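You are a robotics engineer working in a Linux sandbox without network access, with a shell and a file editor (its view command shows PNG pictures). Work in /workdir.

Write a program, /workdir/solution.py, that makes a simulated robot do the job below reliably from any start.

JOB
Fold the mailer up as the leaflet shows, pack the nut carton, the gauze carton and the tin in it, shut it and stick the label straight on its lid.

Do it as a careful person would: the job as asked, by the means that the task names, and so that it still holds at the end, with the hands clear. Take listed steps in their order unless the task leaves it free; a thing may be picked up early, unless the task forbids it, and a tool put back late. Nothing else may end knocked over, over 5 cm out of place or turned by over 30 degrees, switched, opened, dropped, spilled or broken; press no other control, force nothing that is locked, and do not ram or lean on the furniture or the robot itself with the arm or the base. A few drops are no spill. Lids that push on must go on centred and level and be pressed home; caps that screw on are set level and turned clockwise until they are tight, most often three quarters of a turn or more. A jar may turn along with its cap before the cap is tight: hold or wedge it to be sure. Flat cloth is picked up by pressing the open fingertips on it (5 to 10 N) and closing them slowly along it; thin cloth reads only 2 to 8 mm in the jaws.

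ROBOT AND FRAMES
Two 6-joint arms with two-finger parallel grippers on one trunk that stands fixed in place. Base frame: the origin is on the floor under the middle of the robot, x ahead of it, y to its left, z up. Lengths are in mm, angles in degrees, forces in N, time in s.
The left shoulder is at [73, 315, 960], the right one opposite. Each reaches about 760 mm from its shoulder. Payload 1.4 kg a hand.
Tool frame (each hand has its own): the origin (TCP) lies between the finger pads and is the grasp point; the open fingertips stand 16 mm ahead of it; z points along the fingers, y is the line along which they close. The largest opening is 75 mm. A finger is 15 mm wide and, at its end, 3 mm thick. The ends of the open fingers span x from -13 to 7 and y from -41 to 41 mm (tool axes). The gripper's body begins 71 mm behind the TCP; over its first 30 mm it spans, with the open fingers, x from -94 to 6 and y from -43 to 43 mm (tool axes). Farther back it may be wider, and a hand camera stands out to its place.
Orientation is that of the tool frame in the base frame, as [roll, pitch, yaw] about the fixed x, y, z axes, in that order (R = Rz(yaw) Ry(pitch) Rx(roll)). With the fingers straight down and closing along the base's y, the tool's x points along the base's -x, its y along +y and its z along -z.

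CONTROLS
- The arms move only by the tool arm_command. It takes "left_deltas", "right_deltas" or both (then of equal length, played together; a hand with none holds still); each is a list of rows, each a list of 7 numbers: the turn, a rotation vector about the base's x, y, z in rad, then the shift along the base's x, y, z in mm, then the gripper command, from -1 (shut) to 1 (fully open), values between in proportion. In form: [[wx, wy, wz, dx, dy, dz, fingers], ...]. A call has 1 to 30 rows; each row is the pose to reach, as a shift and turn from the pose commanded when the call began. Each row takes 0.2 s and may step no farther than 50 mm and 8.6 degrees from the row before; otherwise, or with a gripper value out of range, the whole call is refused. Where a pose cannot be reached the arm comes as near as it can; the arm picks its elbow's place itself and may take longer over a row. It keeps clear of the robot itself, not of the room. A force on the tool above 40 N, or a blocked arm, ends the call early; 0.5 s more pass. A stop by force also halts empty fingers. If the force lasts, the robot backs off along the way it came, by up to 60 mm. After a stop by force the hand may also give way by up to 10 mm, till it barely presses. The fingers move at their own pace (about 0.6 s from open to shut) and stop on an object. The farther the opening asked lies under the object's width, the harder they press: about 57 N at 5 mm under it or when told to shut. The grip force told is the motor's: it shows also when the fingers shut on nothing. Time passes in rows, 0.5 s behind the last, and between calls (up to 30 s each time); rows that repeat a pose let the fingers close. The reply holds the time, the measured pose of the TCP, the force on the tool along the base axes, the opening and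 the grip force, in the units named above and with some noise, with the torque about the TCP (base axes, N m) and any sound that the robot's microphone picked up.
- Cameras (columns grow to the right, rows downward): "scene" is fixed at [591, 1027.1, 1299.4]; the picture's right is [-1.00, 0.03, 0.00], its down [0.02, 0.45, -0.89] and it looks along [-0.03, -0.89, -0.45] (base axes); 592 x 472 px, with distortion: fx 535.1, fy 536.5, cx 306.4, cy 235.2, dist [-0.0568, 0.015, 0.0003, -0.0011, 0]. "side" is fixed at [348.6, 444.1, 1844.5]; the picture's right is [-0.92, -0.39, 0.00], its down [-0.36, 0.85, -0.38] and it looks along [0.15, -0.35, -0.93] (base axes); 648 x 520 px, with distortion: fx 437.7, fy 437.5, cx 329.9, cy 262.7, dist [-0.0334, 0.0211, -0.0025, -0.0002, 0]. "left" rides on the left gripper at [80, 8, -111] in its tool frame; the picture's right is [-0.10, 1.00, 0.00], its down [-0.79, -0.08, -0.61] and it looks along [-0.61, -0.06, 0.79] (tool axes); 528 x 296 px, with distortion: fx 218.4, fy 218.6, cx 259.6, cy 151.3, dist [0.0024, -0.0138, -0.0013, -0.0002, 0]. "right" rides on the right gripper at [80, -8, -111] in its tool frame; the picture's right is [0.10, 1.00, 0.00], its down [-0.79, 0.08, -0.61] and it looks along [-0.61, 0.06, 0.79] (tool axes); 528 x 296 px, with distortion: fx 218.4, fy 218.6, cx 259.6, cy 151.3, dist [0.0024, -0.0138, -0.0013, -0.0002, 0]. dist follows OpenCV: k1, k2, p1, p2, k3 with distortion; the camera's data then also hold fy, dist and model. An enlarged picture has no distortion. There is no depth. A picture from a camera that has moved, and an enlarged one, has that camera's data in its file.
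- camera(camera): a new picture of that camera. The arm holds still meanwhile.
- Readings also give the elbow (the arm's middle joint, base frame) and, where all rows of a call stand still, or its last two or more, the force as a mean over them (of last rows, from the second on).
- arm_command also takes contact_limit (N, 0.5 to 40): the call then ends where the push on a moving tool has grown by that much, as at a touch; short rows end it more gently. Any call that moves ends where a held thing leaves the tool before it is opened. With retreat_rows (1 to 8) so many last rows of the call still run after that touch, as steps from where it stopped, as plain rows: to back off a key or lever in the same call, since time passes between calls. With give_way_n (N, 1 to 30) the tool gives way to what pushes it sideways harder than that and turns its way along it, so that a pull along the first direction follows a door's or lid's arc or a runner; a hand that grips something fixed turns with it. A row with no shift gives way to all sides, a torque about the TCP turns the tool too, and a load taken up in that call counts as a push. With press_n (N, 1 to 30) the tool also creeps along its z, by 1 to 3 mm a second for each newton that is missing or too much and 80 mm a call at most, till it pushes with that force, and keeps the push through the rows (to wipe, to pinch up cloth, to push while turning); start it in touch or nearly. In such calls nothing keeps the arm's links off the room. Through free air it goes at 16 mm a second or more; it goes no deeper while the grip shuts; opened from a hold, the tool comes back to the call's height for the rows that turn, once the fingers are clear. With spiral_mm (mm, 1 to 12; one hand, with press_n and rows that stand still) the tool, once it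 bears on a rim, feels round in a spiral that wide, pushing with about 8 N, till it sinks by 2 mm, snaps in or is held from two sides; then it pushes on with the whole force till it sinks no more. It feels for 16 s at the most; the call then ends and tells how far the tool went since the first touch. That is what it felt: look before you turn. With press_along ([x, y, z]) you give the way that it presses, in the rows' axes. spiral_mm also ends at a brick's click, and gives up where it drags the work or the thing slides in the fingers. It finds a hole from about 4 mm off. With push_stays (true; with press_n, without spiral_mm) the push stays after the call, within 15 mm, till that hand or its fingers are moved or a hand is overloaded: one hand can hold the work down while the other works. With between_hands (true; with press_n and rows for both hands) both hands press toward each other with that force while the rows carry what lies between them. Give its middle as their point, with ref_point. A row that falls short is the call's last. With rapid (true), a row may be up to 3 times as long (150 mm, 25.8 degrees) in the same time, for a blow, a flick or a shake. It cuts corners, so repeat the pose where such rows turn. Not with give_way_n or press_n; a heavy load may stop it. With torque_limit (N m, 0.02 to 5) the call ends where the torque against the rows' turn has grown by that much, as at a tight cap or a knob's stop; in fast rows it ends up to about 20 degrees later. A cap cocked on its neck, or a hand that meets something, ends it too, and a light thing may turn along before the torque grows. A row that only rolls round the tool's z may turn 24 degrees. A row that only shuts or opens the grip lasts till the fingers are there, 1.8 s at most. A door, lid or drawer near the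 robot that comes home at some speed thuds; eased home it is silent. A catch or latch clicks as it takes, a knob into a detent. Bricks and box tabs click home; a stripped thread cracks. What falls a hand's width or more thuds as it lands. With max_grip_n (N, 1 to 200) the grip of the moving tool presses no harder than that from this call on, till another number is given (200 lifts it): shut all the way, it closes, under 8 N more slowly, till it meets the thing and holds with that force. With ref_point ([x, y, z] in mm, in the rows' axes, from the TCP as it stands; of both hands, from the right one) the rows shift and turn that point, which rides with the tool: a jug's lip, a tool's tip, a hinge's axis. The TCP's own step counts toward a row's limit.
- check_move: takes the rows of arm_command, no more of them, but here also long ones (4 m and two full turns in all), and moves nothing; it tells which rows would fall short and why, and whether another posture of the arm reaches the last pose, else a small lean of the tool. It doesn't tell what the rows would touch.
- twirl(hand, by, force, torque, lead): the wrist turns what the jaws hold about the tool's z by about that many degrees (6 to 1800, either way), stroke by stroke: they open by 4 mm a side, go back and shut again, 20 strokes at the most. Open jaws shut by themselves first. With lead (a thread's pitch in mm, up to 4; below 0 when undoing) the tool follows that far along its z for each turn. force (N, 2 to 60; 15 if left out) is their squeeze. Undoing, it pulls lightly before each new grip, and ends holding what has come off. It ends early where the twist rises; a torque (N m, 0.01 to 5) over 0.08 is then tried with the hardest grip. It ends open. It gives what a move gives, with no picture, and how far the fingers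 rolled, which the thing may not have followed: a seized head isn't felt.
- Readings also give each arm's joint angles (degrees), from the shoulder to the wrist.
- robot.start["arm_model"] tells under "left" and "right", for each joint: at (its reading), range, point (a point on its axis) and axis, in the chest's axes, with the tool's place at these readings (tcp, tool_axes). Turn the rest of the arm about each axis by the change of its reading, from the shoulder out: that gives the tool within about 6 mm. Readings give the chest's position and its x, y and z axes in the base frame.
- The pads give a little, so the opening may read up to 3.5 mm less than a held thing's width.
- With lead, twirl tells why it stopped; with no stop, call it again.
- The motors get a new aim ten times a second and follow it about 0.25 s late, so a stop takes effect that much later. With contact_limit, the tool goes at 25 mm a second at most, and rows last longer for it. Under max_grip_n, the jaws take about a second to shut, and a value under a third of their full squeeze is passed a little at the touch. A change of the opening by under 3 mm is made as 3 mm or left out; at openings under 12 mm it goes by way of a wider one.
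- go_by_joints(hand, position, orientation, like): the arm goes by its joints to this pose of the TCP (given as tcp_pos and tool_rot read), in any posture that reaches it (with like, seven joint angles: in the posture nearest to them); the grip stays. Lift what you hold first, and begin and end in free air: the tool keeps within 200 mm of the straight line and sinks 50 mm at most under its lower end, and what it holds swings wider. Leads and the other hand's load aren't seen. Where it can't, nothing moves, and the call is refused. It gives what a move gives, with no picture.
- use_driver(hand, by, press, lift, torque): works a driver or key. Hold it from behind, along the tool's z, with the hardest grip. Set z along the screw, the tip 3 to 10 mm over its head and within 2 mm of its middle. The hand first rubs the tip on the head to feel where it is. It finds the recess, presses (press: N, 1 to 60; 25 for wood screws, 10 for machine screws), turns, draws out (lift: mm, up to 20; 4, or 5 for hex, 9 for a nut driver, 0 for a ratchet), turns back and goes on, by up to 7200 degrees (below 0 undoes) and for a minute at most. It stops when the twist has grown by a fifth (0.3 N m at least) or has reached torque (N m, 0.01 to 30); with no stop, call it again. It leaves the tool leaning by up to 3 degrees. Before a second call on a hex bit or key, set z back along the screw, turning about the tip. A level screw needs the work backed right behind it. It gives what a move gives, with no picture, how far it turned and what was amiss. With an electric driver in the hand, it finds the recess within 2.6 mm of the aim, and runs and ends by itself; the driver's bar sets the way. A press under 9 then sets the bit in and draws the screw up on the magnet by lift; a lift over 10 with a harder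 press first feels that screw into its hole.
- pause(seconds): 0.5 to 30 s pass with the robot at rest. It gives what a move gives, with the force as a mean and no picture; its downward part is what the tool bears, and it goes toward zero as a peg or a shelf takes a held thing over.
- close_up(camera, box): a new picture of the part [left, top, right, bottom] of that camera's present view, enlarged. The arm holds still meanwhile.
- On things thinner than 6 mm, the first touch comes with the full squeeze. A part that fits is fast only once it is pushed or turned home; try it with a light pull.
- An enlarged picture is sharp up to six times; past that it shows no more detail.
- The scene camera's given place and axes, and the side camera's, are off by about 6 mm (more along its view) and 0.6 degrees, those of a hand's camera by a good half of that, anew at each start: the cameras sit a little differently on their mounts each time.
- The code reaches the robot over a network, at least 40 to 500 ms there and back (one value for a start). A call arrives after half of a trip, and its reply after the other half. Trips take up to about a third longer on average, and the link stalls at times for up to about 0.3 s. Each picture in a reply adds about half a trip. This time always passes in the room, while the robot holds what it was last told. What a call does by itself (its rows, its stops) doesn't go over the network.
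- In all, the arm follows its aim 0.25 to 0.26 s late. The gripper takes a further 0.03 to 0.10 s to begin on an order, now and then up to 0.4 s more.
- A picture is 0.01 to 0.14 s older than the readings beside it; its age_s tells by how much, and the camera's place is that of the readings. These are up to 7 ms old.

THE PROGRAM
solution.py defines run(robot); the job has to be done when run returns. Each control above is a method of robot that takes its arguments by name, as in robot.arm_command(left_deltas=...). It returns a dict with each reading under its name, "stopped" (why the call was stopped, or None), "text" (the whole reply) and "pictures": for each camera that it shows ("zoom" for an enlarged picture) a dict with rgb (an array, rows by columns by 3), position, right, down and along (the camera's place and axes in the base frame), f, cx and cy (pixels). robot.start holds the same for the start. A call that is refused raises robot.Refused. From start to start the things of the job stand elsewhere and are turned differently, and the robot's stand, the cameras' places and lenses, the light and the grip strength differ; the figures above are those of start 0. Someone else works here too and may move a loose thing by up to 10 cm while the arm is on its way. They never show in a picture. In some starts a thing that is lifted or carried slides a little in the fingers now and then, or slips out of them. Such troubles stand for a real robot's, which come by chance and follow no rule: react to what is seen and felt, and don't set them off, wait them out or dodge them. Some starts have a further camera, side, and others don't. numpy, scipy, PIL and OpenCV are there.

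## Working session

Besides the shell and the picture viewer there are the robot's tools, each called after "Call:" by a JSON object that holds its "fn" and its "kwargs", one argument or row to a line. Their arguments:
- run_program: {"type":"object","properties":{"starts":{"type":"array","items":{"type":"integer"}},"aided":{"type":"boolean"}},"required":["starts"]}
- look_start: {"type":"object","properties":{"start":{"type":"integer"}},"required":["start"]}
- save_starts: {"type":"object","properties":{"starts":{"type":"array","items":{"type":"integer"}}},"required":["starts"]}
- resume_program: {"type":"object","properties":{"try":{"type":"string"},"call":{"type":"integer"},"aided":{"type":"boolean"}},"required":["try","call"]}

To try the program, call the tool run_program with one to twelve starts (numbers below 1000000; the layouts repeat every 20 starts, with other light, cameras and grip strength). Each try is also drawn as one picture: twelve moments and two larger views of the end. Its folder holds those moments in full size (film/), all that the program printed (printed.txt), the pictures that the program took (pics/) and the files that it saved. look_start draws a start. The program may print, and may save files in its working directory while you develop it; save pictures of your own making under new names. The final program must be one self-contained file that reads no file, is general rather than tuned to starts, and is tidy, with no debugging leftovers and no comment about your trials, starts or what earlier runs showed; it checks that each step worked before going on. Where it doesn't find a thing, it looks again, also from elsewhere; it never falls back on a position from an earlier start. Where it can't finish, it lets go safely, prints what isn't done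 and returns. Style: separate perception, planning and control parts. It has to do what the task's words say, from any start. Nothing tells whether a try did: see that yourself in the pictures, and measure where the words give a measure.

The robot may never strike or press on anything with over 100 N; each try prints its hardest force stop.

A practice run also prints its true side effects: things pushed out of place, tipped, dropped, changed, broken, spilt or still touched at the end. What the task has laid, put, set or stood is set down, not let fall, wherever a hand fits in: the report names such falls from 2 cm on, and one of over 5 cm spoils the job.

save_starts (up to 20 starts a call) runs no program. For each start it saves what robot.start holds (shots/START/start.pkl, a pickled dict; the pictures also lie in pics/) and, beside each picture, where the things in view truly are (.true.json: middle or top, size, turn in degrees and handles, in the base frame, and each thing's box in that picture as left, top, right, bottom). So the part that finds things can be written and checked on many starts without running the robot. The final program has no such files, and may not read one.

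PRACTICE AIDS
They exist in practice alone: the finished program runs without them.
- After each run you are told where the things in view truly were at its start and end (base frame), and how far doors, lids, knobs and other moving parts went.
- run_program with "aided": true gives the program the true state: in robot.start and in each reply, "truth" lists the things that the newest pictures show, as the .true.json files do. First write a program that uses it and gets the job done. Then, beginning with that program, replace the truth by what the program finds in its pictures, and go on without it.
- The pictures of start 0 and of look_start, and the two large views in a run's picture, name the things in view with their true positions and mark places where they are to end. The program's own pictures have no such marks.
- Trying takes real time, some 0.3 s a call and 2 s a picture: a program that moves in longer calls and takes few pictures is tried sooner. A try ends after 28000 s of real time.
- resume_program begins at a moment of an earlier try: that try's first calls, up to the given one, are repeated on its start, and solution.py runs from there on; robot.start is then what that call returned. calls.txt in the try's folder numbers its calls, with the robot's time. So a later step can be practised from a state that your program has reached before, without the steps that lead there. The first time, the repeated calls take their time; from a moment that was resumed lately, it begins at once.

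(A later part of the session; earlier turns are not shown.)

Call:
{"fn": "resume_program", "kwargs": {
  "try": "021_start1",
  "call": 84,
  "aided": true
}}

```text
start 1: the program ran to its end; ended at 357 s after 65 calls; force stops 0; side effects: parcel back is still touched; picture: runs/032_start1/film.png
truly, at the start (base frame, mm): mailer middle [404.0, -60.0, 741.0], turned -97.0 degrees; nut carton middle [609.0, 330.0, 758.0], turned 74.0 degrees; mailer inside top [408.0, -60.0, 743.0], turned -97.0 degrees; gauze carton middle [537.0, 351.0, 758.0], turned 74.0 degrees; tin middle [462.0, 372.0, 758.0], turned 74.0 degrees; label middle [484.0, -322.0, 815.0], turned -72.0 degrees; mailer right inner wall middle [379.0, -259.0, 741.0], turned to 0.0 degrees (shut 90.0, open 0.0); mailer right wall top middle [384.0, -222.0, 741.0], turned to 0.0 degrees (shut 90.0, open 0.0); label feeder middle [522.0, -309.0, 777.0], turned -72.0 degrees; mailer right outer wall middle [388.0, -183.0, 741.0], turned to -0.0 degrees (shut 90.0, open 0.0); mailer right front ear middle [303.0, -157.0, 741.0], turned to -0.0 degrees (shut 90.0, open 0.0); mailer right back ear middle [478.0, -179.0, 741.0], turned to 0.0 degrees (shut 90.0, open 0.0); order parts board middle [537.0, 351.0, 745.0], turned 74.0 degrees; mailer right lid wing middle [567.0, -184.0, 741.0], turned to 0.0 degrees (shut 90.0, open 0.0); mailer front wall middle [315.0, -49.0, 741.0], turned to 0.0 degrees (shut 90.0, open 0.0)
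truly, at the end (base frame, mm): mailer middle [385.0, 0.0, 742.0], turned -89.0 degrees; nut carton middle [609.0, 330.0, 758.0], turned 74.0 degrees; mailer inside top [389.0, 0.0, 743.0], turned -89.0 degrees; gauze carton middle [537.0, 351.0, 758.0], turned 74.0 degrees; tin middle [462.0, 372.0, 758.0], turned 74.0 degrees; label middle [484.0, -322.0, 815.0], turned -72.0 degrees; mailer back wall middle [474.0, 1.0, 741.0], turned to 0.2 degrees (shut 90.0, open 0.0); mailer right back ear middle [474.0, -107.0, 742.0], turned to 0.1 degrees (shut 90.0, open 0.0); mailer lid middle [562.0, 3.0, 742.0], turned to 0.0 degrees (shut 90.0, open 0.0); mailer front wall middle [296.0, -1.0, 742.0], turned to -0.4 degrees (shut 90.0, open 0.0); mailer left front ear middle [295.0, 108.0, 742.0], turned to -0.1 degrees (shut 90.0, open 0.0); mailer right lid wing middle [563.0, -101.0, 742.0], turned to 0.1 degrees (shut 90.0, open 0.0); mailer left back ear middle [472.0, 110.0, 742.0], turned to 0.0 degrees (shut 90.0, open 0.0); mailer right outer wall middle [386.0, -124.0, 742.0], turned to 0.1 degrees (shut 90.0, open 0.0); mailer left lid wing middle [561.0, 106.0, 742.0], turned to 0.0 degrees (shut 90.0, open 0.0); mailer right wall top middle [387.0, -162.0, 742.0], turned to -0.1 degrees (shut 90.0, open 0.0)
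truly, parts that move: mailer right inner wall turns from 90 (shut) to 0 (open) degrees: 0 at the start, 0 to 0 on the way, 0 at the end; mailer right wall top turns from 90 (shut) to 0 (open) degrees: 0 at the start, -0.1 to 0 on the way, -0.1 at the end; mailer right outer wall turns from 90 (shut) to 0 (open) degrees: -0 at the start, -0 to 2 on the way, 0.1 at the end; mailer right front ear turns from 90 (shut) to 0 (open) degrees: -0 at the start, -0 to -0 on the way, 0 at the end; mailer right back ear turns from 90 (shut) to 0 (open) degrees: 0 at the start, 0 to 0.1 on the way, 0.1 at the end; mailer right lid wing turns from 90 (shut) to 0 (open) degrees: 0 at the start, 0 to 0.1 on the way, 0.1 at the end; mailer front wall turns from 90 (shut) to 0 (open) degrees: 0 at the start, -0.4 to 7.5 on the way, -0.4 at the end; mailer left front ear turns from 90 (shut) to 0 (open) degrees: 0 at the start, -0.1 to 0 on the way, -0.1 at the end
66 t6 s0 N6 v5: -0.0/0.0(0.0) 13.6/6.5(0.8)
66 t6 s-10 N6 v5: 0.0/-0.0(0.2) 14.2/6.8(1.6)
66 t6 s0 N3 v5: 0.0/-0.0(0.1) 0.1/-0.2(57.0)
66 t6 s-10 N3 v5: 0.1/-0.2(-0.0) -0.0/1.0(56.5)
66 t6 s0 N6 v1.5: -0.0/1.0(-0.9) 14.3/6.7(0.2)
66 t6 s-10 N6 v1.5: 0.0/1.0(-0.9) 14.2/6.7(0.6)
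66 t6 s0 N3 v1.5: 0.0/0.9(-1.1) 14.5/6.2(-0.0)
66 t6 s-10 N3 v1.5: 0.0/0.9(-1.1) 0.0/0.2(56.4)
66 t6 s-20 N9 v3: 0.0/0.2(0.2) 13.8/7.5(2.0)
66 t14 s-20 N6 v3: -0.0/0.1(0.8) 0.2/-0.4(64.2)
66 t14 s-10 N6 v3: 0.2/-0.4(1.0) 0.2/-0.4(61.3)
0 t3 s-10 N6 v3: 0.1/-0.4(0.7) 0.1/-0.2(63.1)
0 t10 s-10 N6 v3: 0.1/-0.2(0.6) 0.2/-0.4(64.1)
```

```bash
cd /workdir && python3 - <<'E'
s=open('/tmp/e.py').read()
import re
s=re.sub(r"for gap,t,sw,N,sp in .*\n","sp=3\n    for gap,t,sw,N,fol,dn in [(66,14,0,6,.8,2),(66,14,-10,6,.8,2),(66,14,0,6,0,7),(66,6,0,6,-.4,2),(66,6,0,3,.6,2),(66,6,-10,3,.6,2),(66,6,0,2.3,.6,2),(0,6,-10,6,.8,2),(66,10,0,6,0,2),(66,10,0,4,0,2),(66,10,0,9,0,2),(74,4,0,3,0,6),(66,20,0,6,1,2),(66,10,0,4,.6,2),(66,14,0,9,0,2)]:\n",s)
s=s.replace("placed(R,apply(F,","placed(rot(np.cross(UP,ahead),fol*a)@R,apply(F,").replace("-2*UP","-dn*UP").replace("v{sp}:","f{fol} d{dn}:")
s+="""        if r.fresh['front']>.3: r.move({hand:[Goal(P(0,-15,20)[0]),Goal(P(0,-15,3)[0],gap,-5*UP)]},speed=8,dwell=10);r.move({hand:[Goal(P(0,-15,20)[0])]},speed=8)
"""
open('/tmp/e.py','w').write(s)
E
./mk.sh 021 placed < /tmp/e.py
```

```text
resume 021_start1 call ['84', '154.2'] 154.2
```

Call:
{"fn": "resume_program", "kwargs": {
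  "try": "021_start1",
  "call": 84,
  "aided": true
}}

```text
start 1: the program ran to its end; ended at 396 s after 76 calls; force stops 0; side effects: parcel back is still touched; picture: runs/033_start1/film.png
truly, at the start (base frame, mm): mailer middle [404.0, -60.0, 741.0], turned -97.0 degrees; nut carton middle [609.0, 330.0, 758.0], turned 74.0 degrees; mailer inside top [408.0, -60.0, 743.0], turned -97.0 degrees; gauze carton middle [537.0, 351.0, 758.0], turned 74.0 degrees; tin middle [462.0, 372.0, 758.0], turned 74.0 degrees; label middle [484.0, -322.0, 815.0], turned -72.0 degrees; mailer right inner wall middle [379.0, -259.0, 741.0], turned to 0.0 degrees (shut 90.0, open 0.0); mailer right wall top middle [384.0, -222.0, 741.0], turned to 0.0 degrees (shut 90.0, open 0.0); label feeder middle [522.0, -309.0, 777.0], turned -72.0 degrees; mailer right outer wall middle [388.0, -183.0, 741.0], turned to -0.0 degrees (shut 90.0, open 0.0); mailer right front ear middle [303.0, -157.0, 741.0], turned to -0.0 degrees (shut 90.0, open 0.0); mailer right back ear middle [478.0, -179.0, 741.0], turned to 0.0 degrees (shut 90.0, open 0.0); order parts board middle [537.0, 351.0, 745.0], turned 74.0 degrees; mailer right lid wing middle [567.0, -184.0, 741.0], turned to 0.0 degrees (shut 90.0, open 0.0); mailer front wall middle [315.0, -49.0, 741.0], turned to 0.0 degrees (shut 90.0, open 0.0)
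truly, at the end (base frame, mm): mailer middle [385.0, 1.0, 742.0], turned -89.0 degrees; nut carton middle [609.0, 330.0, 758.0], turned 74.0 degrees; mailer inside top [389.0, 1.0, 743.0], turned -89.0 degrees; gauze carton middle [537.0, 351.0, 758.0], turned 74.0 degrees; tin middle [462.0, 372.0, 758.0], turned 74.0 degrees; label middle [484.0, -322.0, 815.0], turned -72.0 degrees; mailer back wall middle [475.0, 2.0, 741.0], turned to 0.0 degrees (shut 90.0, open 0.0); mailer front wall middle [296.0, 0.0, 742.0], turned to -0.0 degrees (shut 90.0, open 0.0); mailer left front ear middle [296.0, 109.0, 742.0], turned to 0.0 degrees (shut 90.0, open 0.0); mailer right back ear middle [474.0, -107.0, 742.0], turned to 0.1 degrees (shut 90.0, open 0.0); mailer lid middle [563.0, 3.0, 742.0], turned to 0.1 degrees (shut 90.0, open 0.0); mailer right lid wing middle [563.0, -101.0, 742.0], turned to 0.0 degrees (shut 90.0, open 0.0); mailer left back ear middle [472.0, 111.0, 742.0], turned to 0.0 degrees (shut 90.0, open 0.0); mailer left outer wall middle [384.0, 125.0, 742.0], turned to 0.7 degrees (shut 90.0, open 0.0); mailer right outer wall middle [386.0, -123.0, 742.0], turned to 0.7 degrees (shut 90.0, open 0.0); mailer left lid wing middle [561.0, 106.0, 742.0], turned to 0.0 degrees (shut 90.0, open 0.0)
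truly, parts that move: mailer right inner wall turns from 90 (shut) to 0 (open) degrees: 0 at the start, 0 to 0 on the way, 0 at the end; mailer right wall top turns from 90 (shut) to 0 (open) degrees: 0 at the start, 0 to 0 on the way, 0 at the end; mailer right outer wall turns from 90 (shut) to 0 (open) degrees: -0 at the start, -0 to 2.1 on the way, 0.7 at the end; mailer right front ear turns from 90 (shut) to 0 (open) degrees: -0 at the start, -0 to -0 on the way, 0 at the end; mailer right back ear turns from 90 (shut) to 0 (open) degrees: 0 at the start, 0 to 0.1 on the way, 0.1 at the end; mailer right lid wing turns from 90 (shut) to 0 (open) degrees: 0 at the start, 0 to 0 on the way, 0 at the end; mailer front wall turns from 90 (shut) to 0 (open) degrees: 0 at the start, -0.1 to 7.6 on the way, -0 at the end; mailer left front ear turns from 90 (shut) to 0 (open) degrees: 0 at the start, 0 to 0.1 on the way, 0 at the end
66 t14 s0 N6 f0.8 d2: -0.0/-0.0(0.7) 13.5/6.9(1.6)
66 t14 s-10 N6 f0.8 d2: 0.0/-0.0(0.9) 13.3/6.7(2.0)
66 t14 s0 N6 f0 d7: 0.0/-0.0(0.0) 13.9/6.9(2.0)
66 t6 s0 N6 f-0.4 d2: 0.0/-0.0(0.0) 13.8/6.6(1.5)
66 t6 s0 N3 f0.6 d2: 0.0/-0.0(0.0) 13.6/6.0(1.7)
66 t6 s-10 N3 f0.6 d2: -0.0/-0.0(0.1) 0.0/0.5(51.2)
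66 t6 s0 N2.3 f0.6 d2: 0.0/-0.0(0.2) 0.0/0.2(52.1)
0 t6 s-10 N6 f0.8 d2: -0.0/0.2(0.4) 13.7/7.0(1.8)
66 t10 s0 N6 f0 d2: -0.0/0.1(0.4) 13.7/6.5(1.8)
66 t10 s0 N4 f0 d2: 0.0/-0.0(0.2) 0.0/-0.1(55.5)
66 t10 s0 N9 f0 d2: 0.0/-0.1(0.6) 13.2/7.4(2.3)
74 t4 s0 N3 f0 d6: 0.0/-0.0(-0.4) 0.0/0.3(54.1)
66 t20 s0 N6 f1 d2: -0.0/0.1(0.9) 13.3/6.8(2.5)
66 t10 s0 N4 f0.6 d2: 0.0/-0.0(0.4) 13.8/6.2(2.1)
66 t14 s0 N9 f0 d2: 0.0/-0.0(0.6) 13.3/7.6(2.9)
```

```bash
cd /workdir && python3 - <<'E'
p='src/plan.py';s=open(p).read()
s=s.replace("""            turned = blend(frame(R), frame(end), (a - now) / (angle - now))[:3, :3]
""","""            flush = rot(np.cross(UP, ahead), 0.6 * min(a - now, 20)) @ R
            turned = blend(frame(flush), frame(end), max(0, a - 30) / (angle - 30))[:3, :3]
""").replace("force * np.clip((55 - a) / 30, 0, 1) * way - UP * (a == now)","force * np.clip((60 - a) / 30, 0, 1) * way - 4 * UP * (a == now)")
s=s.replace("""    return [(cost + more, R, spot) for cost, R in turns for more, *spot in spots], path""","""    return [(cost + more + max(0, R[:, 0] @ inward), R, spot) for cost, R in turns for more, *spot in spots], path""")
open(p,'w').write(s)
p='src/job.py';s=open(p).read()
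s=s.replace("""    def look(self):""","""    def park(self, hand):
        self.travel(hand, Goal(link_frames(hand, (0, 8, 100, 45, 90, 0))[6], 0))

    def look(self):""")
open(p,'w').write(s)
s=open('/tmp/e_start.py').read().replace("6,A,20,True","8,A,20,True").replace("j.travel(other,j.lookout(other))","j.park(other)")
open('/tmp/e.py','w').write(s)
E
./mk.sh 021 placed < /tmp/e.py; ./fk.sh | tail -3
```

```text
resume 021_start1 call ['84', '154.2'] 154.2
plan 4s work z [ 0.   0.1 -1. ] x [-1.   0.1  0. ] hold [41. 84.  5.] z [-0.3 -0.3 -0.9] x [-1.   0.   0.3]
0.0
calls 21 sim 75.59999999999998 cpu 4.508183717727661
```

Call:
{"fn": "resume_program", "kwargs": {
  "try": "021_start1",
  "call": 84,
  "aided": true
}}

```text
start 1: the program ran to its end; ended at 240 s after 33 calls; force stops 0; side effects: none; picture: runs/034_start1/film.png
truly, at the start (base frame, mm): mailer middle [404.0, -60.0, 741.0], turned -97.0 degrees; nut carton middle [609.0, 330.0, 758.0], turned 74.0 degrees; mailer inside top [408.0, -60.0, 743.0], turned -97.0 degrees; gauze carton middle [537.0, 351.0, 758.0], turned 74.0 degrees; tin middle [462.0, 372.0, 758.0], turned 74.0 degrees; label middle [484.0, -322.0, 815.0], turned -72.0 degrees; mailer right inner wall middle [379.0, -259.0, 741.0], turned to 0.0 degrees (shut 90.0, open 0.0); mailer right wall top middle [384.0, -222.0, 741.0], turned to 0.0 degrees (shut 90.0, open 0.0); label feeder middle [522.0, -309.0, 777.0], turned -72.0 degrees; mailer right outer wall middle [388.0, -183.0, 741.0], turned to -0.0 degrees (shut 90.0, open 0.0); mailer right front ear middle [303.0, -157.0, 741.0], turned to -0.0 degrees (shut 90.0, open 0.0); mailer right back ear middle [478.0, -179.0, 741.0], turned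 to 0.0 degrees (shut 90.0, open 0.0); order parts board middle [537.0, 351.0, 745.0], turned 74.0 degrees; mailer right lid wing middle [567.0, -184.0, 741.0], turned to 0.0 degrees (shut 90.0, open 0.0); mailer front wall middle [315.0, -49.0, 741.0], turned to 0.0 degrees (shut 90.0, open 0.0)
truly, at the end (base frame, mm): mailer middle [385.0, 1.0, 743.0], turned -90.0 degrees; nut carton middle [609.0, 330.0, 758.0], turned 74.0 degrees; mailer inside top [389.0, 1.0, 744.0], turned -90.0 degrees; gauze carton middle [537.0, 351.0, 758.0], turned 74.0 degrees; tin middle [462.0, 372.0, 758.0], turned 74.0 degrees; label middle [484.0, -322.0, 815.0], turned -72.0 degrees; mailer right front ear middle [297.0, -109.0, 746.0], turned to -0.0 degrees (shut 90.0, open 0.0); mailer left front ear middle [296.0, 109.0, 746.0], turned to -0.0 degrees (shut 90.0, open 0.0); mailer right outer wall middle [386.0, -123.0, 743.0], turned to 0.1 degrees (shut 90.0, open 0.0); mailer left outer wall middle [384.0, 125.0, 743.0], turned to 0.0 degrees (shut 90.0, open 0.0); mailer right wall top middle [386.0, -162.0, 743.0], turned to 0.0 degrees (shut 90.0, open 0.0); mailer left wall top middle [384.0, 164.0, 743.0], turned to 0.0 degrees (shut 90.0, open 0.0); mailer right inner wall middle [386.0, -200.0, 743.0], turned to -0.0 degrees (shut 90.0, open 0.0); mailer left inner wall middle [384.0, 202.0, 743.0], turned to -0.0 degrees (shut 90.0, open 0.0); mailer front wall middle [296.0, 0.0, 746.0], turned to 0.3 degrees (shut 90.0, open 0.0); mailer right back ear middle [474.0, -108.0, 742.0], turned to 0.1 degrees (shut 90.0, open 0.0)
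truly, parts that move: mailer right inner wall turns from 90 (shut) to 0 (open) degrees: 0 at the start, 0 to 0 on the way, -0 at the end; mailer right wall top turns from 90 (shut) to 0 (open) degrees: 0 at the start, 0 to 0 on the way, 0 at the end; mailer right outer wall turns from 90 (shut) to 0 (open) degrees: -0 at the start, -0 to 0.1 on the way, 0.1 at the end; mailer right front ear turns from 90 (shut) to 0 (open) degrees: -0 at the start, -0 to -0 on the way, -0 at the end; mailer right back ear turns from 90 (shut) to 0 (open) degrees: 0 at the start, 0 to 0.1 on the way, 0.1 at the end; mailer right lid wing turns from 90 (shut) to 0 (open) degrees: 0 at the start, 0 to 0.1 on the way, 0.1 at the end; mailer front wall turns from 90 (shut) to 0 (open) degrees: 0 at the start, 0 to 0.4 on the way, 0.3 at the end; mailer left front ear turns from 90 (shut) to 0 (open) degrees: 0 at the start, 0 to 0 on the way, -0 at the end
plan 4s work z [ 0.   0.1 -1. ] x [-1.   0.1  0. ] hold [41. 84.  5.] z [-0.3 -0.3 -0.9] x [-1.   0.   0.3]
pry l[-34.2 -122.8 -0.2] e[-0.9 -2.2 -1.1] F[-3. -11. 6.] M[-2. -5. 2.] 1 0
pry l[-14.2 7.3 84.1] e[-15.4 -41.7 -3.4] F[1. -0. -2.] M[-4. -3. 3.] -1 1
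pry l[-31.9 -52.6 121.6] e[-3. -7.2 3.1] F[3. 3. -0.] M[-4. -3. 3.] -1 1
pry l[-34.5 -22.4 138.5] e[0.2 -0.1 0.1] F[4. 3. 0.] M[-4. -3. 3.] -1 1
grip l[-32.6 -20.7 138.9] e[0.6 -0.4 0.6] F[3. 2. -0.] M[-4. -3. 3.] -1 1
0.0
set l[-35.3 -45.7 119.4] e[3.3 5.3 6.9] F[3. 1. 1.] M[-4. -3. 3.] -1 2 B=2
set l[-37.2 -62.3 98. ] e[5.2 5.8 11.4] F[-1. 0. 1.] M[-4. -3. 3.] -1 2 B=2
set l[-36.6 -75.1 78.1] e[4.6 6.5 11.2] F[-0. 0. 2.] M[-4. -3. 3.] -1 2 B=2
set l[-37.2 -82.2 56.6] e[5.2 6.2 10.6] F[0. 1. 2.] M[-4. -3. 3.] -1 2 B=2
set l[-37.2 -85.8 33.7] e[5.2 7.3 10.3] F[-1. 1. 2.] M[-4. -3. 3.] -1 2 B=2
open l[-35.6 -114.5 12.3] e[2.6 0.5 2.8] F[-0. 1. 2.] M[-4. -3. 3.] -1 2 B=2
out l[-33.5 -141.6 57.3] e[-1.8 -1.3 -1.1] F[-0. 1. -2.] M[-4. -3. 3.] -1 2 B=2
look ?back ?lid ?tuck ?back_earL ?wingL ?wingR M[-4. -3. 3.] -1 2
   saw [389.4  -1.2 -89.9] B=38
```

```bash
cd /workdir && cp /tmp/e.py /tmp/e_start.py && python3 - <<'E'
s=open('/tmp/e.py').read()
a=s.index("    for gs in");b=s.index("    r.snap()")
s=s[:a]+"""    r.move({hand:work[3:4]},speed=3);pad=vec(1.5,np.sign(-work[0].pose[:3,1]@w.ground[:3,1])*33,16)
    for g0,g1 in zip(work[3:],work[4:]):
        n=4 if 12<g1.folds['back']<=30 else 1
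        for k in range(1,n+1):
            r.move({hand:[Goal(blend(g0.pose,g1.pose,k/n),None,g0.push+(g1.push-g0.push)*k/n)]},speed=3)
            B,Fa=r.fresh.get('back',0),r.fresh['front'];p=apply(inverse(w.panels(tilt=B,back=B,front=Fa)['front'])@r.tool(hand),pad)
            print(B,Fa,p,r.truth['mailer']['tilt'],r.truth['mailer back wall']['centre'][2] if B else '')
            if p[2]>9: return
"""+s[b:]
open('/tmp/e.py','w').write(s)
E
./mk.sh 021 placed < /tmp/e.py
```

```text
resume 021_start1 call ['84', '154.2'] 154.2
```

Call:
{"fn": "resume_program", "kwargs": {
  "try": "021_start1",
  "call": 84,
  "aided": true
}}

```text
start 1: the program ran to its end; ended at 189 s after 14 calls; force stops 0; side effects: parcel back is still touched; picture: runs/035_start1/film.png
truly, at the start (base frame, mm): mailer middle [404.0, -60.0, 741.0], turned -97.0 degrees; nut carton middle [609.0, 330.0, 758.0], turned 74.0 degrees; mailer inside top [408.0, -60.0, 743.0], turned -97.0 degrees; gauze carton middle [537.0, 351.0, 758.0], turned 74.0 degrees; tin middle [462.0, 372.0, 758.0], turned 74.0 degrees; label middle [484.0, -322.0, 815.0], turned -72.0 degrees; mailer right inner wall middle [379.0, -259.0, 741.0], turned to 0.0 degrees (shut 90.0, open 0.0); mailer right wall top middle [384.0, -222.0, 741.0], turned to 0.0 degrees (shut 90.0, open 0.0); label feeder middle [522.0, -309.0, 777.0], turned -72.0 degrees; mailer right outer wall middle [388.0, -183.0, 741.0], turned to -0.0 degrees (shut 90.0, open 0.0); mailer right front ear middle [303.0, -157.0, 741.0], turned to -0.0 degrees (shut 90.0, open 0.0); mailer right back ear middle [478.0, -179.0, 741.0], turned to 0.0 degrees (shut 90.0, open 0.0); order parts board middle [537.0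, 351.0, 745.0], turned 74.0 degrees; mailer right lid wing middle [567.0, -184.0, 741.0], turned to 0.0 degrees (shut 90.0, open 0.0); mailer front wall middle [315.0, -49.0, 741.0], turned to 0.0 degrees (shut 90.0, open 0.0)
truly, at the end (base frame, mm): mailer middle [385.0, 1.0, 742.0], turned -90.0 degrees; nut carton middle [609.0, 330.0, 758.0], turned 74.0 degrees; mailer inside top [389.0, 1.0, 744.0], turned -90.0 degrees; gauze carton middle [537.0, 351.0, 758.0], turned 74.0 degrees; tin middle [462.0, 372.0, 758.0], turned 74.0 degrees; label middle [484.0, -322.0, 815.0], turned -72.0 degrees; mailer back wall middle [475.0, 1.0, 741.0], turned to 0.9 degrees (shut 90.0, open 0.0); mailer right back ear middle [474.0, -108.0, 742.0], turned to 0.1 degrees (shut 90.0, open 0.0); mailer front wall middle [296.0, 0.0, 744.0], turned to -0.1 degrees (shut 90.0, open 0.0); mailer lid middle [563.0, 2.0, 742.0], turned to 0.0 degrees (shut 90.0, open 0.0); mailer right lid wing middle [563.0, -101.0, 742.0], turned to 0.1 degrees (shut 90.0, open 0.0); mailer right outer wall middle [386.0, -123.0, 742.0], turned to 0.2 degrees (shut 90.0, open 0.0); mailer left front ear middle [296.0, 109.0, 744.0], turned to -0.1 degrees (shut 90.0, open 0.0); mailer left outer wall middle [384.0, 125.0, 742.0], turned to 0.1 degrees (shut 90.0, open 0.0); mailer right wall top middle [387.0, -162.0, 743.0], turned to 0.0 degrees (shut 90.0, open 0.0); mailer right front ear middle [298.0, -109.0, 744.0], turned to -0.1 degrees (shut 90.0, open 0.0)
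truly, parts that move: mailer right inner wall turns from 90 (shut) to 0 (open) degrees: 0 at the start, 0 to 0 on the way, 0 at the end; mailer right wall top turns from 90 (shut) to 0 (open) degrees: 0 at the start, 0 to 0 on the way, 0 at the end; mailer right outer wall turns from 90 (shut) to 0 (open) degrees: -0 at the start, -0 to 2.8 on the way, 0.2 at the end; mailer right front ear turns from 90 (shut) to 0 (open) degrees: -0 at the start, -0.1 to -0 on the way, -0.1 at the end; mailer right back ear turns from 90 (shut) to 0 (open) degrees: 0 at the start, 0 to 0.1 on the way, 0.1 at the end; mailer right lid wing turns from 90 (shut) to 0 (open) degrees: 0 at the start, 0 to 0.1 on the way, 0.1 at the end; mailer front wall turns from 90 (shut) to 0 (open) degrees: 0 at the start, -0.1 to 8.3 on the way, -0.1 at the end; mailer left front ear turns from 90 (shut) to 0 (open) degrees: 0 at the start, -0.1 to 0 on the way, -0.1 at the end
plan 4s work z [ 0.   0.1 -1. ] x [-1.   0.1  0. ] hold [41. 84.  5.] z [-0.3 -0.3 -0.9] x [-1.   0.   0.3]
3.1 1.1 [ -36.7 -119.2    0.5] 3 741.0
8.6 4.5 [ -36.9 -119.     1.4] 9 741.0
10.0 5.6 [ -36.8 -118.9    1.5] 10 741.0
11.6 6.4 [ -37.  -119.1    1.6] 12 742.0
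13.0 7.0 [ -37.3 -119.1    1.7] 13 742.0
14.5 8.0 [ -37.1 -119.     2.1] 15 742.0
16.3 8.3 [ -37.5 -119.     2. ] 16 742.0
0.9 -0.1 [-19.6 -66.   67.4] 1 741.0
```

```bash
cd /workdir && python3 - <<'E'
p='src/job.py';s=open(p).read()
a=s.index('    def pry(');b=s.index('    def sweep(')
s=s[:a]+'''    def pry(self, hand, work):
        """Follow a prying path, setting the finger on anew whenever the edge slips off it."""
        rig = self.rig
        self.travel(hand, work[0])
        for _ in range(5):
            rig.move({hand: work[1:2]}, speed=10)
            rig.move({hand: work[2:4]}, speed=2)
            for stage in work[4:7], work[7:8], work[8:]:
                if stage:
                    rig.move({hand: stage}, speed=3, dwell=5)
                    self.trace('pry', hand)
                if (rig.tip(hand) - apply(rig.goal[hand], TIP)) @ rig.push[hand] > 2.2 * rig.push[hand] @ rig.push[hand]:
                    break
            else:
                return
            rig.move({hand: [Goal(frame(p=30 * UP) @ rig.goal[hand]), work[0]]}, speed=12)
        raise Failed('the edge keeps slipping off the finger')

'''+s[b:]
open(p,'w').write(s)
s=open('/tmp/e_start.py').read()
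a=s.index("    j.hold(other,hold)");b=s.index("    r.snap()")
s=s[:a]+"    j.hold(other,hold);j.pry(hand,work)\n"+s[b:]
s+='''    for hand,k,T in (('left',-1,'L'),('right',1,'R')):
        other=OTHER[hand]
        work,hold=j.pair(hand,*prying(w,('outer'+T,),'inner'+T,(233*k,0),(-k,0),6,45,10),[(0,0,0),(.5,20*k,-15)],18)
        j.hold(other,hold);j.pry(hand,work);r.wait(3);r.move({hand:[Goal(frame(p=25*k*w.ground[:3,0])@work[6].pose),Goal(frame(p=50*UP)@work[0].pose)]},speed=8);j.let_go(other,hold);w.expect('outer'+T,20)
    j.look();r.snap();r.checkpoint('sides')
'''
open('/tmp/e.py','w').write(s)
E
./mk.sh 021 placed < /tmp/e.py; ./fk.sh | tail -6
```

```text
resume 021_start1 call ['84', '154.2'] 154.2
plan 4s work z [ 0.   0.1 -1. ] x [-1.   0.1  0. ] hold [41. 84.  5.] z [-0.3 -0.3 -0.9] x [-1.   0.   0.3]
EXC Failed('the edge keeps slipping off the finger') [('run', 1380), ('pry', 1247)]
calls 23 sim 78.10000000000002 cpu 4.7196173667907715
```

```bash
cd /workdir && python3 - <<'E'
p='src/job.py';s=open(p).read()
s=s.replace("if (rig.tip(hand) - apply(rig.goal[hand], TIP)) @ rig.push[hand] > 2.2 * rig.push[hand] @ rig.push[hand]:","if rig.met_nothing(hand):")
open(p,'w').write(s)
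p='src/ctl.py';s=open(p).read()
s=s.replace("    def opening(self, hand):",'''    def met_nothing(self, hand):
        """Whether the pushing fingertips have run ahead of their goal as they do in free air."""
        push = self.push[hand]
        return (self.tip(hand) - apply(self.goal[hand], TIP)) @ push > 2.2 * push @ push

    def opening(self, hand):''')
open(p,'w').write(s)
s=open('fake.py').read().replace("f=Fake()","Rig.met_nothing=lambda *a:False\nf=Fake()");open('fake.py','w').write(s)
E
./mk.sh 021 placed < /tmp/e.py; ./fk.sh | tail -6
```

```text
resume 021_start1 call ['84', '154.2'] 154.2
plan 4s work z [ 0.   0.1 -1. ] x [-1.   0.1  0. ] hold [41. 84.  5.] z [-0.3 -0.3 -0.9] x [-1.   0.   0.3]
0.0
plan 0s work z [ 0.1 -0.  -1. ] x [-0. -1. -0.] hold [-3. -2.  4.] z [-0.3  0.  -1. ] x [ 0.7  0.7 -0.2]
plan 0s work z [-0.1  0.5 -0.8] x [-0.1 -0.8 -0.5] hold [3. 2. 4.] z [ 0.3 -0.  -1. ] x [-0.7 -0.7 -0.2]
EXC Failed('no clear way for the right hand') [('run', 1404), ('pry', 1239), ('travel', 1178), ('route', 840)]
calls 34 sim 135.90000000000003 cpu 7.166137456893921
```

Call:
{"fn": "resume_program", "kwargs": {
  "try": "021_start1",
  "call": 84,
  "aided": true
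}}

```text
start 1: the program ran to its end; ended at 327 s after 58 calls; force stops 0; side effects: parcel is still touched; picture: runs/036_start1/film.png
truly, at the start (base frame, mm): mailer middle [404.0, -60.0, 741.0], turned -97.0 degrees; nut carton middle [609.0, 330.0, 758.0], turned 74.0 degrees; mailer inside top [408.0, -60.0, 743.0], turned -97.0 degrees; gauze carton middle [537.0, 351.0, 758.0], turned 74.0 degrees; tin middle [462.0, 372.0, 758.0], turned 74.0 degrees; label middle [484.0, -322.0, 815.0], turned -72.0 degrees; mailer right inner wall middle [379.0, -259.0, 741.0], turned to 0.0 degrees (shut 90.0, open 0.0); mailer right wall top middle [384.0, -222.0, 741.0], turned to 0.0 degrees (shut 90.0, open 0.0); label feeder middle [522.0, -309.0, 777.0], turned -72.0 degrees; mailer right outer wall middle [388.0, -183.0, 741.0], turned to -0.0 degrees (shut 90.0, open 0.0); mailer right front ear middle [303.0, -157.0, 741.0], turned to -0.0 degrees (shut 90.0, open 0.0); mailer right back ear middle [478.0, -179.0, 741.0], turned to 0.0 degrees (shut 90.0, open 0.0); order parts board middle [537.0, 351.0, 745.0], turned 74.0 degrees; mailer right lid wing middle [567.0, -184.0, 741.0], turned to 0.0 degrees (shut 90.0, open 0.0); mailer front wall middle [315.0, -49.0, 741.0], turned to 0.0 degrees (shut 90.0, open 0.0)
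truly, at the end (base frame, mm): mailer middle [386.0, 1.0, 741.0], turned -90.0 degrees; nut carton middle [609.0, 330.0, 758.0], turned 74.0 degrees; mailer inside top [390.0, 1.0, 743.0], turned -90.0 degrees; gauze carton middle [537.0, 351.0, 758.0], turned 74.0 degrees; tin middle [462.0, 372.0, 758.0], turned 74.0 degrees; label middle [484.0, -322.0, 815.0], turned -72.0 degrees; mailer left inner wall middle [386.0, 201.0, 752.0], turned to 0.0 degrees (shut 90.0, open 0.0); mailer left wall top middle [386.0, 164.0, 743.0], turned to 13.7 degrees (shut 90.0, open 0.0); mailer front wall middle [297.0, 1.0, 742.0], turned to 0.0 degrees (shut 90.0, open 0.0); mailer back wall middle [475.0, 1.0, 744.0], turned to 3.9 degrees (shut 90.0, open 0.0); mailer left outer wall middle [386.0, 125.0, 742.0], turned to 0.3 degrees (shut 90.0, open 0.0); mailer right outer wall middle [386.0, -123.0, 742.0], turned to 0.5 degrees (shut 90.0, open 0.0); mailer right front ear middle [298.0, -108.0, 742.0], turned to 0.0 degrees (shut 90.0, open 0.0); mailer right back ear middle [474.0, -108.0, 744.0], turned to 0.2 degrees (shut 90.0, open 0.0); mailer left front ear middle [298.0, 110.0, 742.0], turned to 0.0 degrees (shut 90.0, open 0.0); mailer left back ear middle [474.0, 110.0, 744.0], turned to 0.0 degrees (shut 90.0, open 0.0)
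truly, parts that move: mailer right inner wall turns from 90 (shut) to 0 (open) degrees: 0 at the start, 0 to 0 on the way, -0 at the end; mailer right wall top turns from 90 (shut) to 0 (open) degrees: 0 at the start, 0 to 0 on the way, 0 at the end; mailer right outer wall turns from 90 (shut) to 0 (open) degrees: -0 at the start, -0 to 3.6 on the way, 0.5 at the end; mailer right front ear turns from 90 (shut) to 0 (open) degrees: -0 at the start, -0 to -0 on the way, 0 at the end; mailer right back ear turns from 90 (shut) to 0 (open) degrees: 0 at the start, 0 to 0.2 on the way, 0.2 at the end; mailer right lid wing turns from 90 (shut) to 0 (open) degrees: 0 at the start, 0 to 0.1 on the way, 0.1 at the end; mailer front wall turns from 90 (shut) to 0 (open) degrees: 0 at the start, -0.2 to 8.3 on the way, 0 at the end; mailer left front ear turns from 90 (shut) to 0 (open) degrees: 0 at the start, 0 to 0 on the way, 0 at the end
plan 4s work z [ 0.   0.1 -1. ] x [-1.   0.1  0. ] hold [41. 84.  5.] z [-0.3 -0.3 -0.9] x [-1.   0.   0.3]
pry l[-31.1 -42.8 47.8] e[1.4 -4.4 4.6] F[-5. -11. 1.] M[-4. -0. 15.] -1 15 F=8 B=15 oR=3
pry l[-31.3 -32.1 72.6] e[1.6 -2.3 8.1] F[-1. -7. -1.] M[-4. 3. 23.] -1 23 F=8 B=23 oR=4
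pry l[-34.5 -22.1 138.6] e[0.2 -0.4 -0. ] F[4. 3. 0.] M[-4. -2. 4.] -1 3 B=3
grip l[-32.2 -20.3 139.4] e[0.2 -0.8 0.2] F[4. 3. -0.] M[-4. -2. 4.] -1 3 B=3
0.0
set l[-36.1 -45.9 117.1] e[4.1 5.5 9.3] F[4. 2. 0.] M[-4. -2. 5.] -1 4 B=4
set l[-35.9 -63.4 97.5] e[3.9 6.9 11.9] F[-1. 1. 1.] M[-4. -2. 5.] -1 4 B=4
set l[-35.8 -75.3 78. ] e[3.8 6.8 11.3] F[-0. 1. 1.] M[-4. -2. 5.] -1 4 B=4
set l[-36.6 -82.4 57. ] e[4.6 6.4 10.2] F[-1. 1. 1.] M[-4. -2. 5.] -1 4 B=4
set l[-36.5 -85.1 33.9] e[4.5 6.6 10.1] F[0. 1. 2.] M[-4. -2. 5.] -1 4 B=4
open l[-34.7 -114.3 12.6] e[1.7 0.4 2.4] F[1. 1. 2.] M[-4. -2. 4.] -1 3 B=4
out l[-33.4 -142.2 57.6] e[-1.9 -0.7 -1.4] F[-1. -0. -2.] M[-4. -2. 5.] -1 4 B=4
look ?back ?lid ?tuck ?back_earL ?wingL ?wingR M[-4. -2. 5.] -1 4
   saw [389.8  -0.6 -90.2] tilt=3 B=39
plan 0s work z [ 0.1 -0.  -1. ] x [-0. -1.  0.] hold [-3. -2.  4.] z [-0.3  0.  -1. ] x [ 0.7  0.7 -0.2]
pry l[-151. 0.2 44. ] e[-6.7 2.7 1.3] F[-5. -1. -1.] M[-2. -4. 1.] 0 0 iL=15 tL=16 oL=6 B=4
pry l[-138. 0.3 63.2] e[-9.1 4. 5. ] F[-3. -1. -1.] M[-2. -4. 1.] 0 0 iL=15 tL=27 oL=10 B=4
pry l[-180.7 7.3 90.5] e[-10.4 -1.2 5. ] F[1. -0. -2.] M[-2. -4. 1.] 0 0 B=4 tL=9 iL=-2
pry l[-143.2 -0.4 45.4] e[-14.6 3.3 -0. ] F[-4. -1. -1.] M[-2. -4. 1.] 0 0 iL=12 tL=31 oL=4 B=4
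pry l[-141.4 -0.8 45.5] e[-16.3 3.8 -0.1] F[-3. -1. -1.] M[-2. -4. 1.] 0 0 iL=12 tL=32 oL=5 B=4
pry l[-141.2 -1.6 46. ] e[-16.5 4.6 -0.6] F[-3. -2. -1.] M[-2. -4. 1.] 0 0 iL=11 tL=32 oL=6 B=4
pry l[-141. -0.9 46.4] e[-16.7 3.8 -1.1] F[-3. -2. -1.] M[-2. -4. 1.] 0 0 iL=11 tL=32 oL=6 B=4
EXC Failed('the edge keeps slipping off the finger') [('run', 1404), ('pry', 1252)]
```

```bash
cd /workdir
cat >> src/dev.py <<'E'
def reload(d):
    MOUNTS.update(d['mounts']);w=World();w.x,w.cov=d['x'].copy(),d['cov'].copy()
    vs=[View(dict(v['pic'],rgb=cv2.imdecode(v['pic']['rgb'],1)),v['camera'],{h:Posture(h,*p) for h,p in v['post'].items()}) for v in d['views']]
    for v in vs: v.pose=w.camera_pose(v);v.mask=w.robot_mask(v)
    return w,vs
def sheet(ims,name='/tmp/m.jpg',cols=3,size=(528,296)):
    ims=[cv2.resize(i,size,interpolation=cv2.INTER_AREA) for i in ims];ims+=[ims[0]*0]*(-len(ims)%cols)
    cv2.imwrite(name,np.vstack([np.hstack(ims[i:i+cols]) for i in range(0,len(ims),cols)])[...,::-1])
E
./mk.sh </dev/null; python3 - <<'E'
from lib import *
ims=[]
for d in load('runs/036_start1/views.pkl'):
    if d['tag']=='look': ims+=[v.rgb for v in reload(d)[1]]
for s in (0,3,5,8,11,14,17): 
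    p=pickle.load(open(f'shots/{s}/start.pkl','rb'))['pictures'];ims+=[p['right']['rgb']]
for s in (3,8,14): 
    p=pickle.load(open(f'shots/{s}/start.pkl','rb'))['pictures'];ims+=[p['scene']['rgb']]
sheet(ims,size=(440,248))
E
```

```text
(no output)
```

View /tmp/m.jpg

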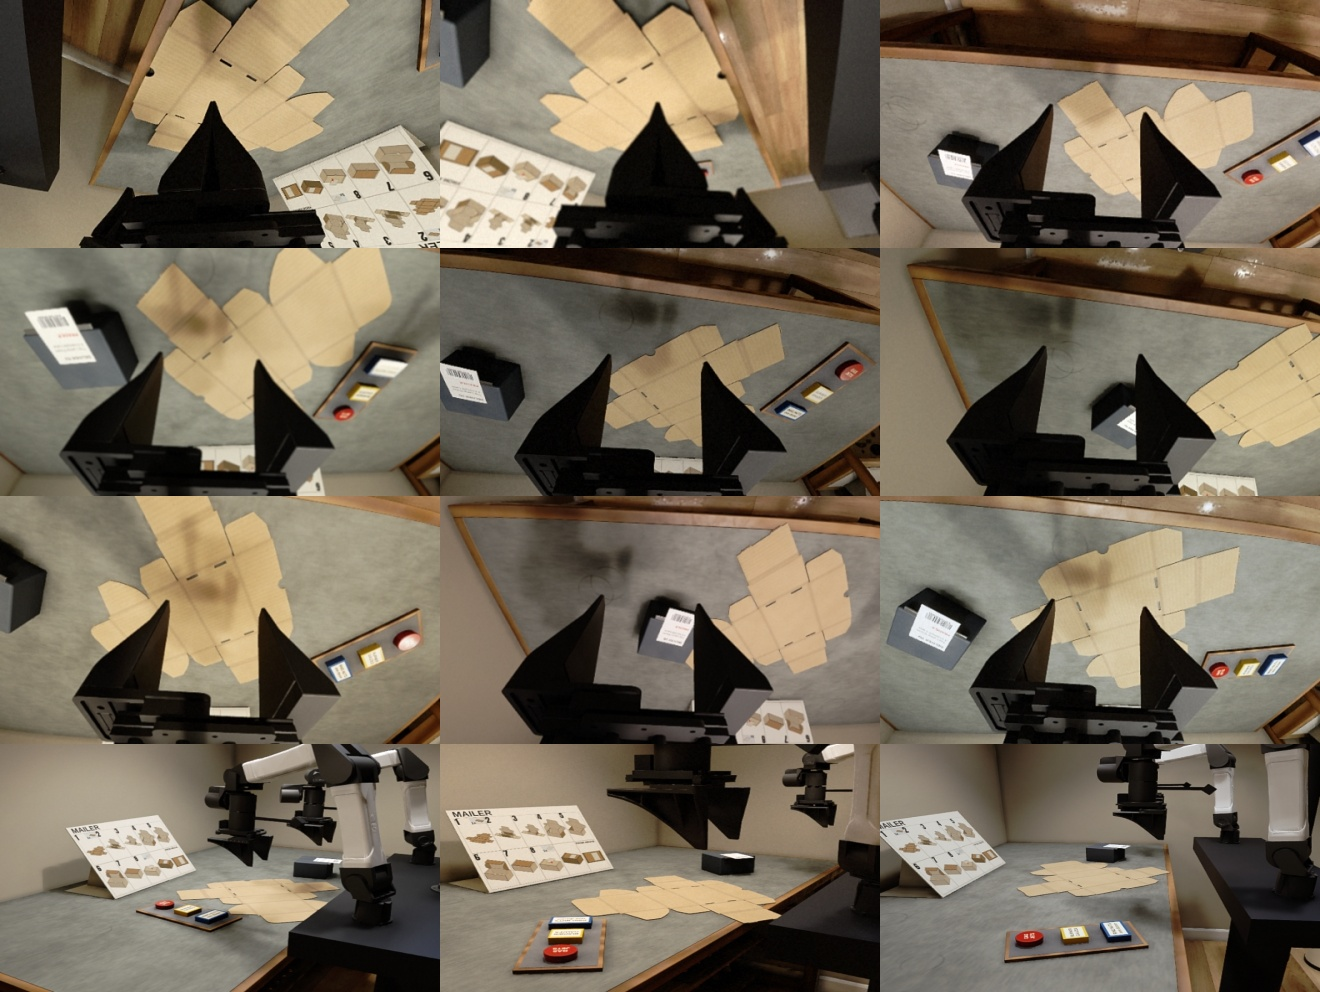

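```bash
cd /workdir && python3 - <<'E'
p='src/plan.py';s=open(p).read()
a=s.index('def prying');b=s.index('def carrying')
s=s[:a]+'''def edge_track(world, creases, panel, edge, inward, angles):
    """For each angle of these creases: the folds, where a point of the panel's edge is, and the way into the panel."""
    for angle in angles:
        folds = dict.fromkeys(creases, angle)
        F = world.panels(**folds)[panel]
        yield folds, apply(F, (*edge, 0)), F[:3, :3] @ unit((*inward, 0))


def rear_pad(R, ahead, gap, depth):
    """A point on the pad that faces ahead, this far from the finger's end."""
    return vec(foremost(R, -UP, gap)[0], np.sign(-R[:, 1] @ ahead) * gap / 2, TIP[2] - depth)


def prying(world, creases, panel, edge, inward, force, angle):
    """One finger's pad lies flush on the cut edge of a flat panel, carries it up by friction and sets it down again."""
    angles = angle * vec(0, .2, .5, .75, 1)
    arc = list(edge_track(world, creases, panel, edge, inward, angles))
    _, start, ahead = arc[0]

    def path(R):
        pad = rear_pad(R, ahead, PRY_GAP, 0.5)
        goals = [Goal(placed(R, start - back * ahead + up * UP, pad), PRY_GAP) for back, up in ((12, 45), (9, 10), (7, 0))]
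        goals += [Goal(placed(rot(np.cross(UP, ahead), 0.6 * a) @ R, p, pad), PRY_GAP, force * way - 4 * UP * (a == 0), folds)
                  for a, (folds, p, way) in zip(angles, arc)]
        return goals
    return fan(facing(0.1 * ahead - UP, ahead), swings=range(-32, 33, 8), weights=(0, 3, 0)), path


def taking(world, creases, panel, edge, inward, force, angle):
    """One finger reaches under a slightly raised edge and lifts it until the panel lies between the open fingers."""
    now = world.folds[creases[0]]
    shares = np.linspace(0, 1, 7)
    arc = list(edge_track(world, creases, panel, edge, inward, now + shares * (angle - now)))
    start, ahead = arc[0][1], unit(arc[0][2] * (1, 1, 0))
    face = np.cross(arc[-1][2], np.cross(UP, ahead))
    under = np.clip(start[2] - TABLE, 3, GRIP_DEPTH)

    def path(R):
        pad = rear_pad(R, ahead, PRY_GAP, under)
        goals = [Goal(placed(R, start - back * ahead + up * UP, pad), PRY_GAP) for back, up in ((20, 50), (12, 10), (9, 0))]
        end = facing(R[:, 2] - (R[:, 2] @ face) * face, np.sign(R[:, 1] @ face) * face)
        for s, (folds, p, way) in zip(shares, arc):
            pad[2] = TIP[2] - under - (GRIP_DEPTH - under) * max(0, 2 * s - 1)
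            push = force * min(1, 2 - 2 * s) * unit(way + ahead)
            goals.append(Goal(placed(blend(frame(R), frame(end), s)[:3, :3], p, pad), PRY_GAP, push, folds))
        return goals + [Goal(placed(end, p + CARD / 2 * face, pad * (1, 0, 1)), CARD, folds=folds)]
    return fan(facing(0.33 * ahead - UP, ahead), (-4, 0, 4), range(-32, 33, 8), weights=(9, 3, 0)), path


'''+s[b:]
s=s.replace("DRAG_PRESS, PRY_GAP = 4.0, 66.0","DRAG_PRESS, PRY_GAP, GRIP_DEPTH = 4.0, 66.0, 20.0")
s=s.replace("axes = rot(right, off) @","axes = rot(right, off - 16) @").replace("(-16, -8, 0, 8))","(-6, 0, 6))")
open(p,'w').write(s)
p='src/job.py';s=open(p).read()
s=s.replace("(10, 0, 60)","(10, 0, 70)").replace("-55 * SIDE[hand], 36, 330","-60 * SIDE[hand], 40, 400")
a=s.index('    def pry(');b=s.index('    def sweep(')
s=s[:a]+'''    def pry(self, hand, creases, panel, edge, inward, force, angle, spots):
        rig, other = self.rig, OTHER[hand]
        work, hold = self.pair(hand, *prying(self.world, creases, panel, edge, inward, force, angle), spots, 20)
        self.hold(other, hold)
        self.travel(hand, work[0])
        for _ in range(4):
            rig.move({hand: work[1:2]}, speed=10)
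            rig.move({hand: work[2:4]}, speed=2)
            rig.move({hand: work[4:]}, speed=3)
            rig.wait(8)
            self.trace('pry', hand)
            if not rig.met_nothing(hand):
                rig.move({hand: [work[5], Goal(frame(p=-2.5 * work[5].push) @ work[5].pose), work[0]]}, speed=8)
                break
            rig.move({hand: [Goal(frame(p=30 * UP) @ rig.goal[hand]), work[0]]}, speed=12)
        self.let_go(other, hold)

    def take(self, hand, creases, panel, edge, inward, force, angle, spots):
        rig, other = self.rig, OTHER[hand]
        work, hold = self.pair(hand, *taking(self.world, creases, panel, edge, inward, force, angle), spots, 20)
        self.hold(other, hold)
        self.travel(hand, work[0])
        rig.move({hand: work[1:2]}, speed=10)
        for stage in work[2:4], work[4:6], work[6:8], work[8:-1]:
            rig.move({hand: stage}, speed=4)
            self.trace('take', hand)
        rig.move({hand: [work[-1], Goal(work[-1].pose, 0)]}, speed=4, dwell=3, max_grip_n=40)
        self.trace(f'grip {rig.opening(hand)}', hand)
        for crease in creases:
            self.world.expect(crease, angle)
        return hold

'''+s[b:]
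open(p,'w').write(s)
p='src/dev.py';s=open(p).read()
a=s.index("        r,w=s.rig,s.world;r.wait(.5)");b=s.index("        d=54.1")
s=s[:a]+"""        r,w=s.rig,s.world;m=r.truth['mailer'];stale=''.join(' ?'+abbr(k) for k in CREASES if k not in r.fresh)
        DevRig.fresh=got={k:r.known.get(k,w.folds[k]) for k in CREASES}
        r.record(views,'look');r.say('look'+stale,[])
"""+s[b:]
open(p,'w').write(s)
E
cat > /tmp/e.py <<'E'
def setup(robot):
    w,r=restore(robot,CK);j=DevJob(r);j.table_edge=245
    j.planner.things['feeder']=apply(flat_frame(522,-309,-72),filled(_block(-60,60,-85,60,0,76),12));return w,r,j
@guarded
def run(robot):
    w,r,j=setup(robot)
    A=62;hand,other='left','right';S=[(0,5,85),(.3,25,85),(.6,45,85)];E=(('tilt','back'),'front',(-40,-123.9),(.08,1))
    j.pry(hand,*E,8,33,S);j.look();r.checkpoint('pried')
    hold=j.take(hand,*E,5,A,S);r.wait(6);P=r.goal[hand];j.let_go(other,hold);j.park(other);r.snap()
    states=[dict(tilt=a,back=max(a,30),front=A-a) for a in np.linspace(A,0,4)]
    for Q,s in list(zip(carrying(w,P,'front',states),states))[1:]:
        r.move({hand:[Goal(Q,0,-3*UP)]},speed=5);j.trace('set',hand)
    r.wait(6);r.snap()
    g=lambda a: apply(w.panels(tilt=0,front=a)['front'],(0,-112,1.5))
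    Q=frame(p=g(30)-g(A))@Q
    r.move({hand:[Goal(Q,28)]},speed=3);j.trace('open',hand)
    r.move({hand:[Goal(Q,40),Goal(frame(p=-50*Q[:3,2])@Q,40)]},speed=8);j.trace('out',hand)
    w.expect('tilt',0);w.expect('back',30);w.expect('front',30)
    j.look();r.snap();r.checkpoint('started')
E
./mk.sh 021 placed < /tmp/e.py; ./fk.sh | tail -6; python3 - <<'E'
from solution import *
d=pickle.loads(zlib.decompress(base64.b64decode(CK)));w=World();w.__dict__.update(d['world']);MOUNTS.update(d['mounts']);pl=Planner(w);t=w.ground[:3,3]+(10,0,70)
c,g=pl.choose('left',*viewing('left',t,-60,40,400));C=g[0].pose@MOUNTS['left'];p=apply(inverse(C),t);print(c,C[:3,3],p[:2]/p[2]*218+(260,151),joints_for('left',g[0].pose))
E
```

```text
resume 021_start1 call ['84', '154.2'] 154.2
plan 1s work z [ 0.   0.1 -1. ] x [-1.   0.1  0. ] hold [44. 85.  4.] z [-0.7  0.  -0.8] x [ 0. -1. -0.]
plan 1s work z [ 0.   0.3 -0.9] x [-1.   0.1 -0. ] hold [22. 85.  6.] z [-0.6 -0.2 -0.7] x [ 0.8 -0.1 -0.6]
calls 29 sim 125.89999999999999 cpu 2.223097801208496
0.0 [ 244.9  262.4 1067.1] [260.   88.5] [ 24.8 -10.2 108.6  57.8  74.2 -26.3]
```

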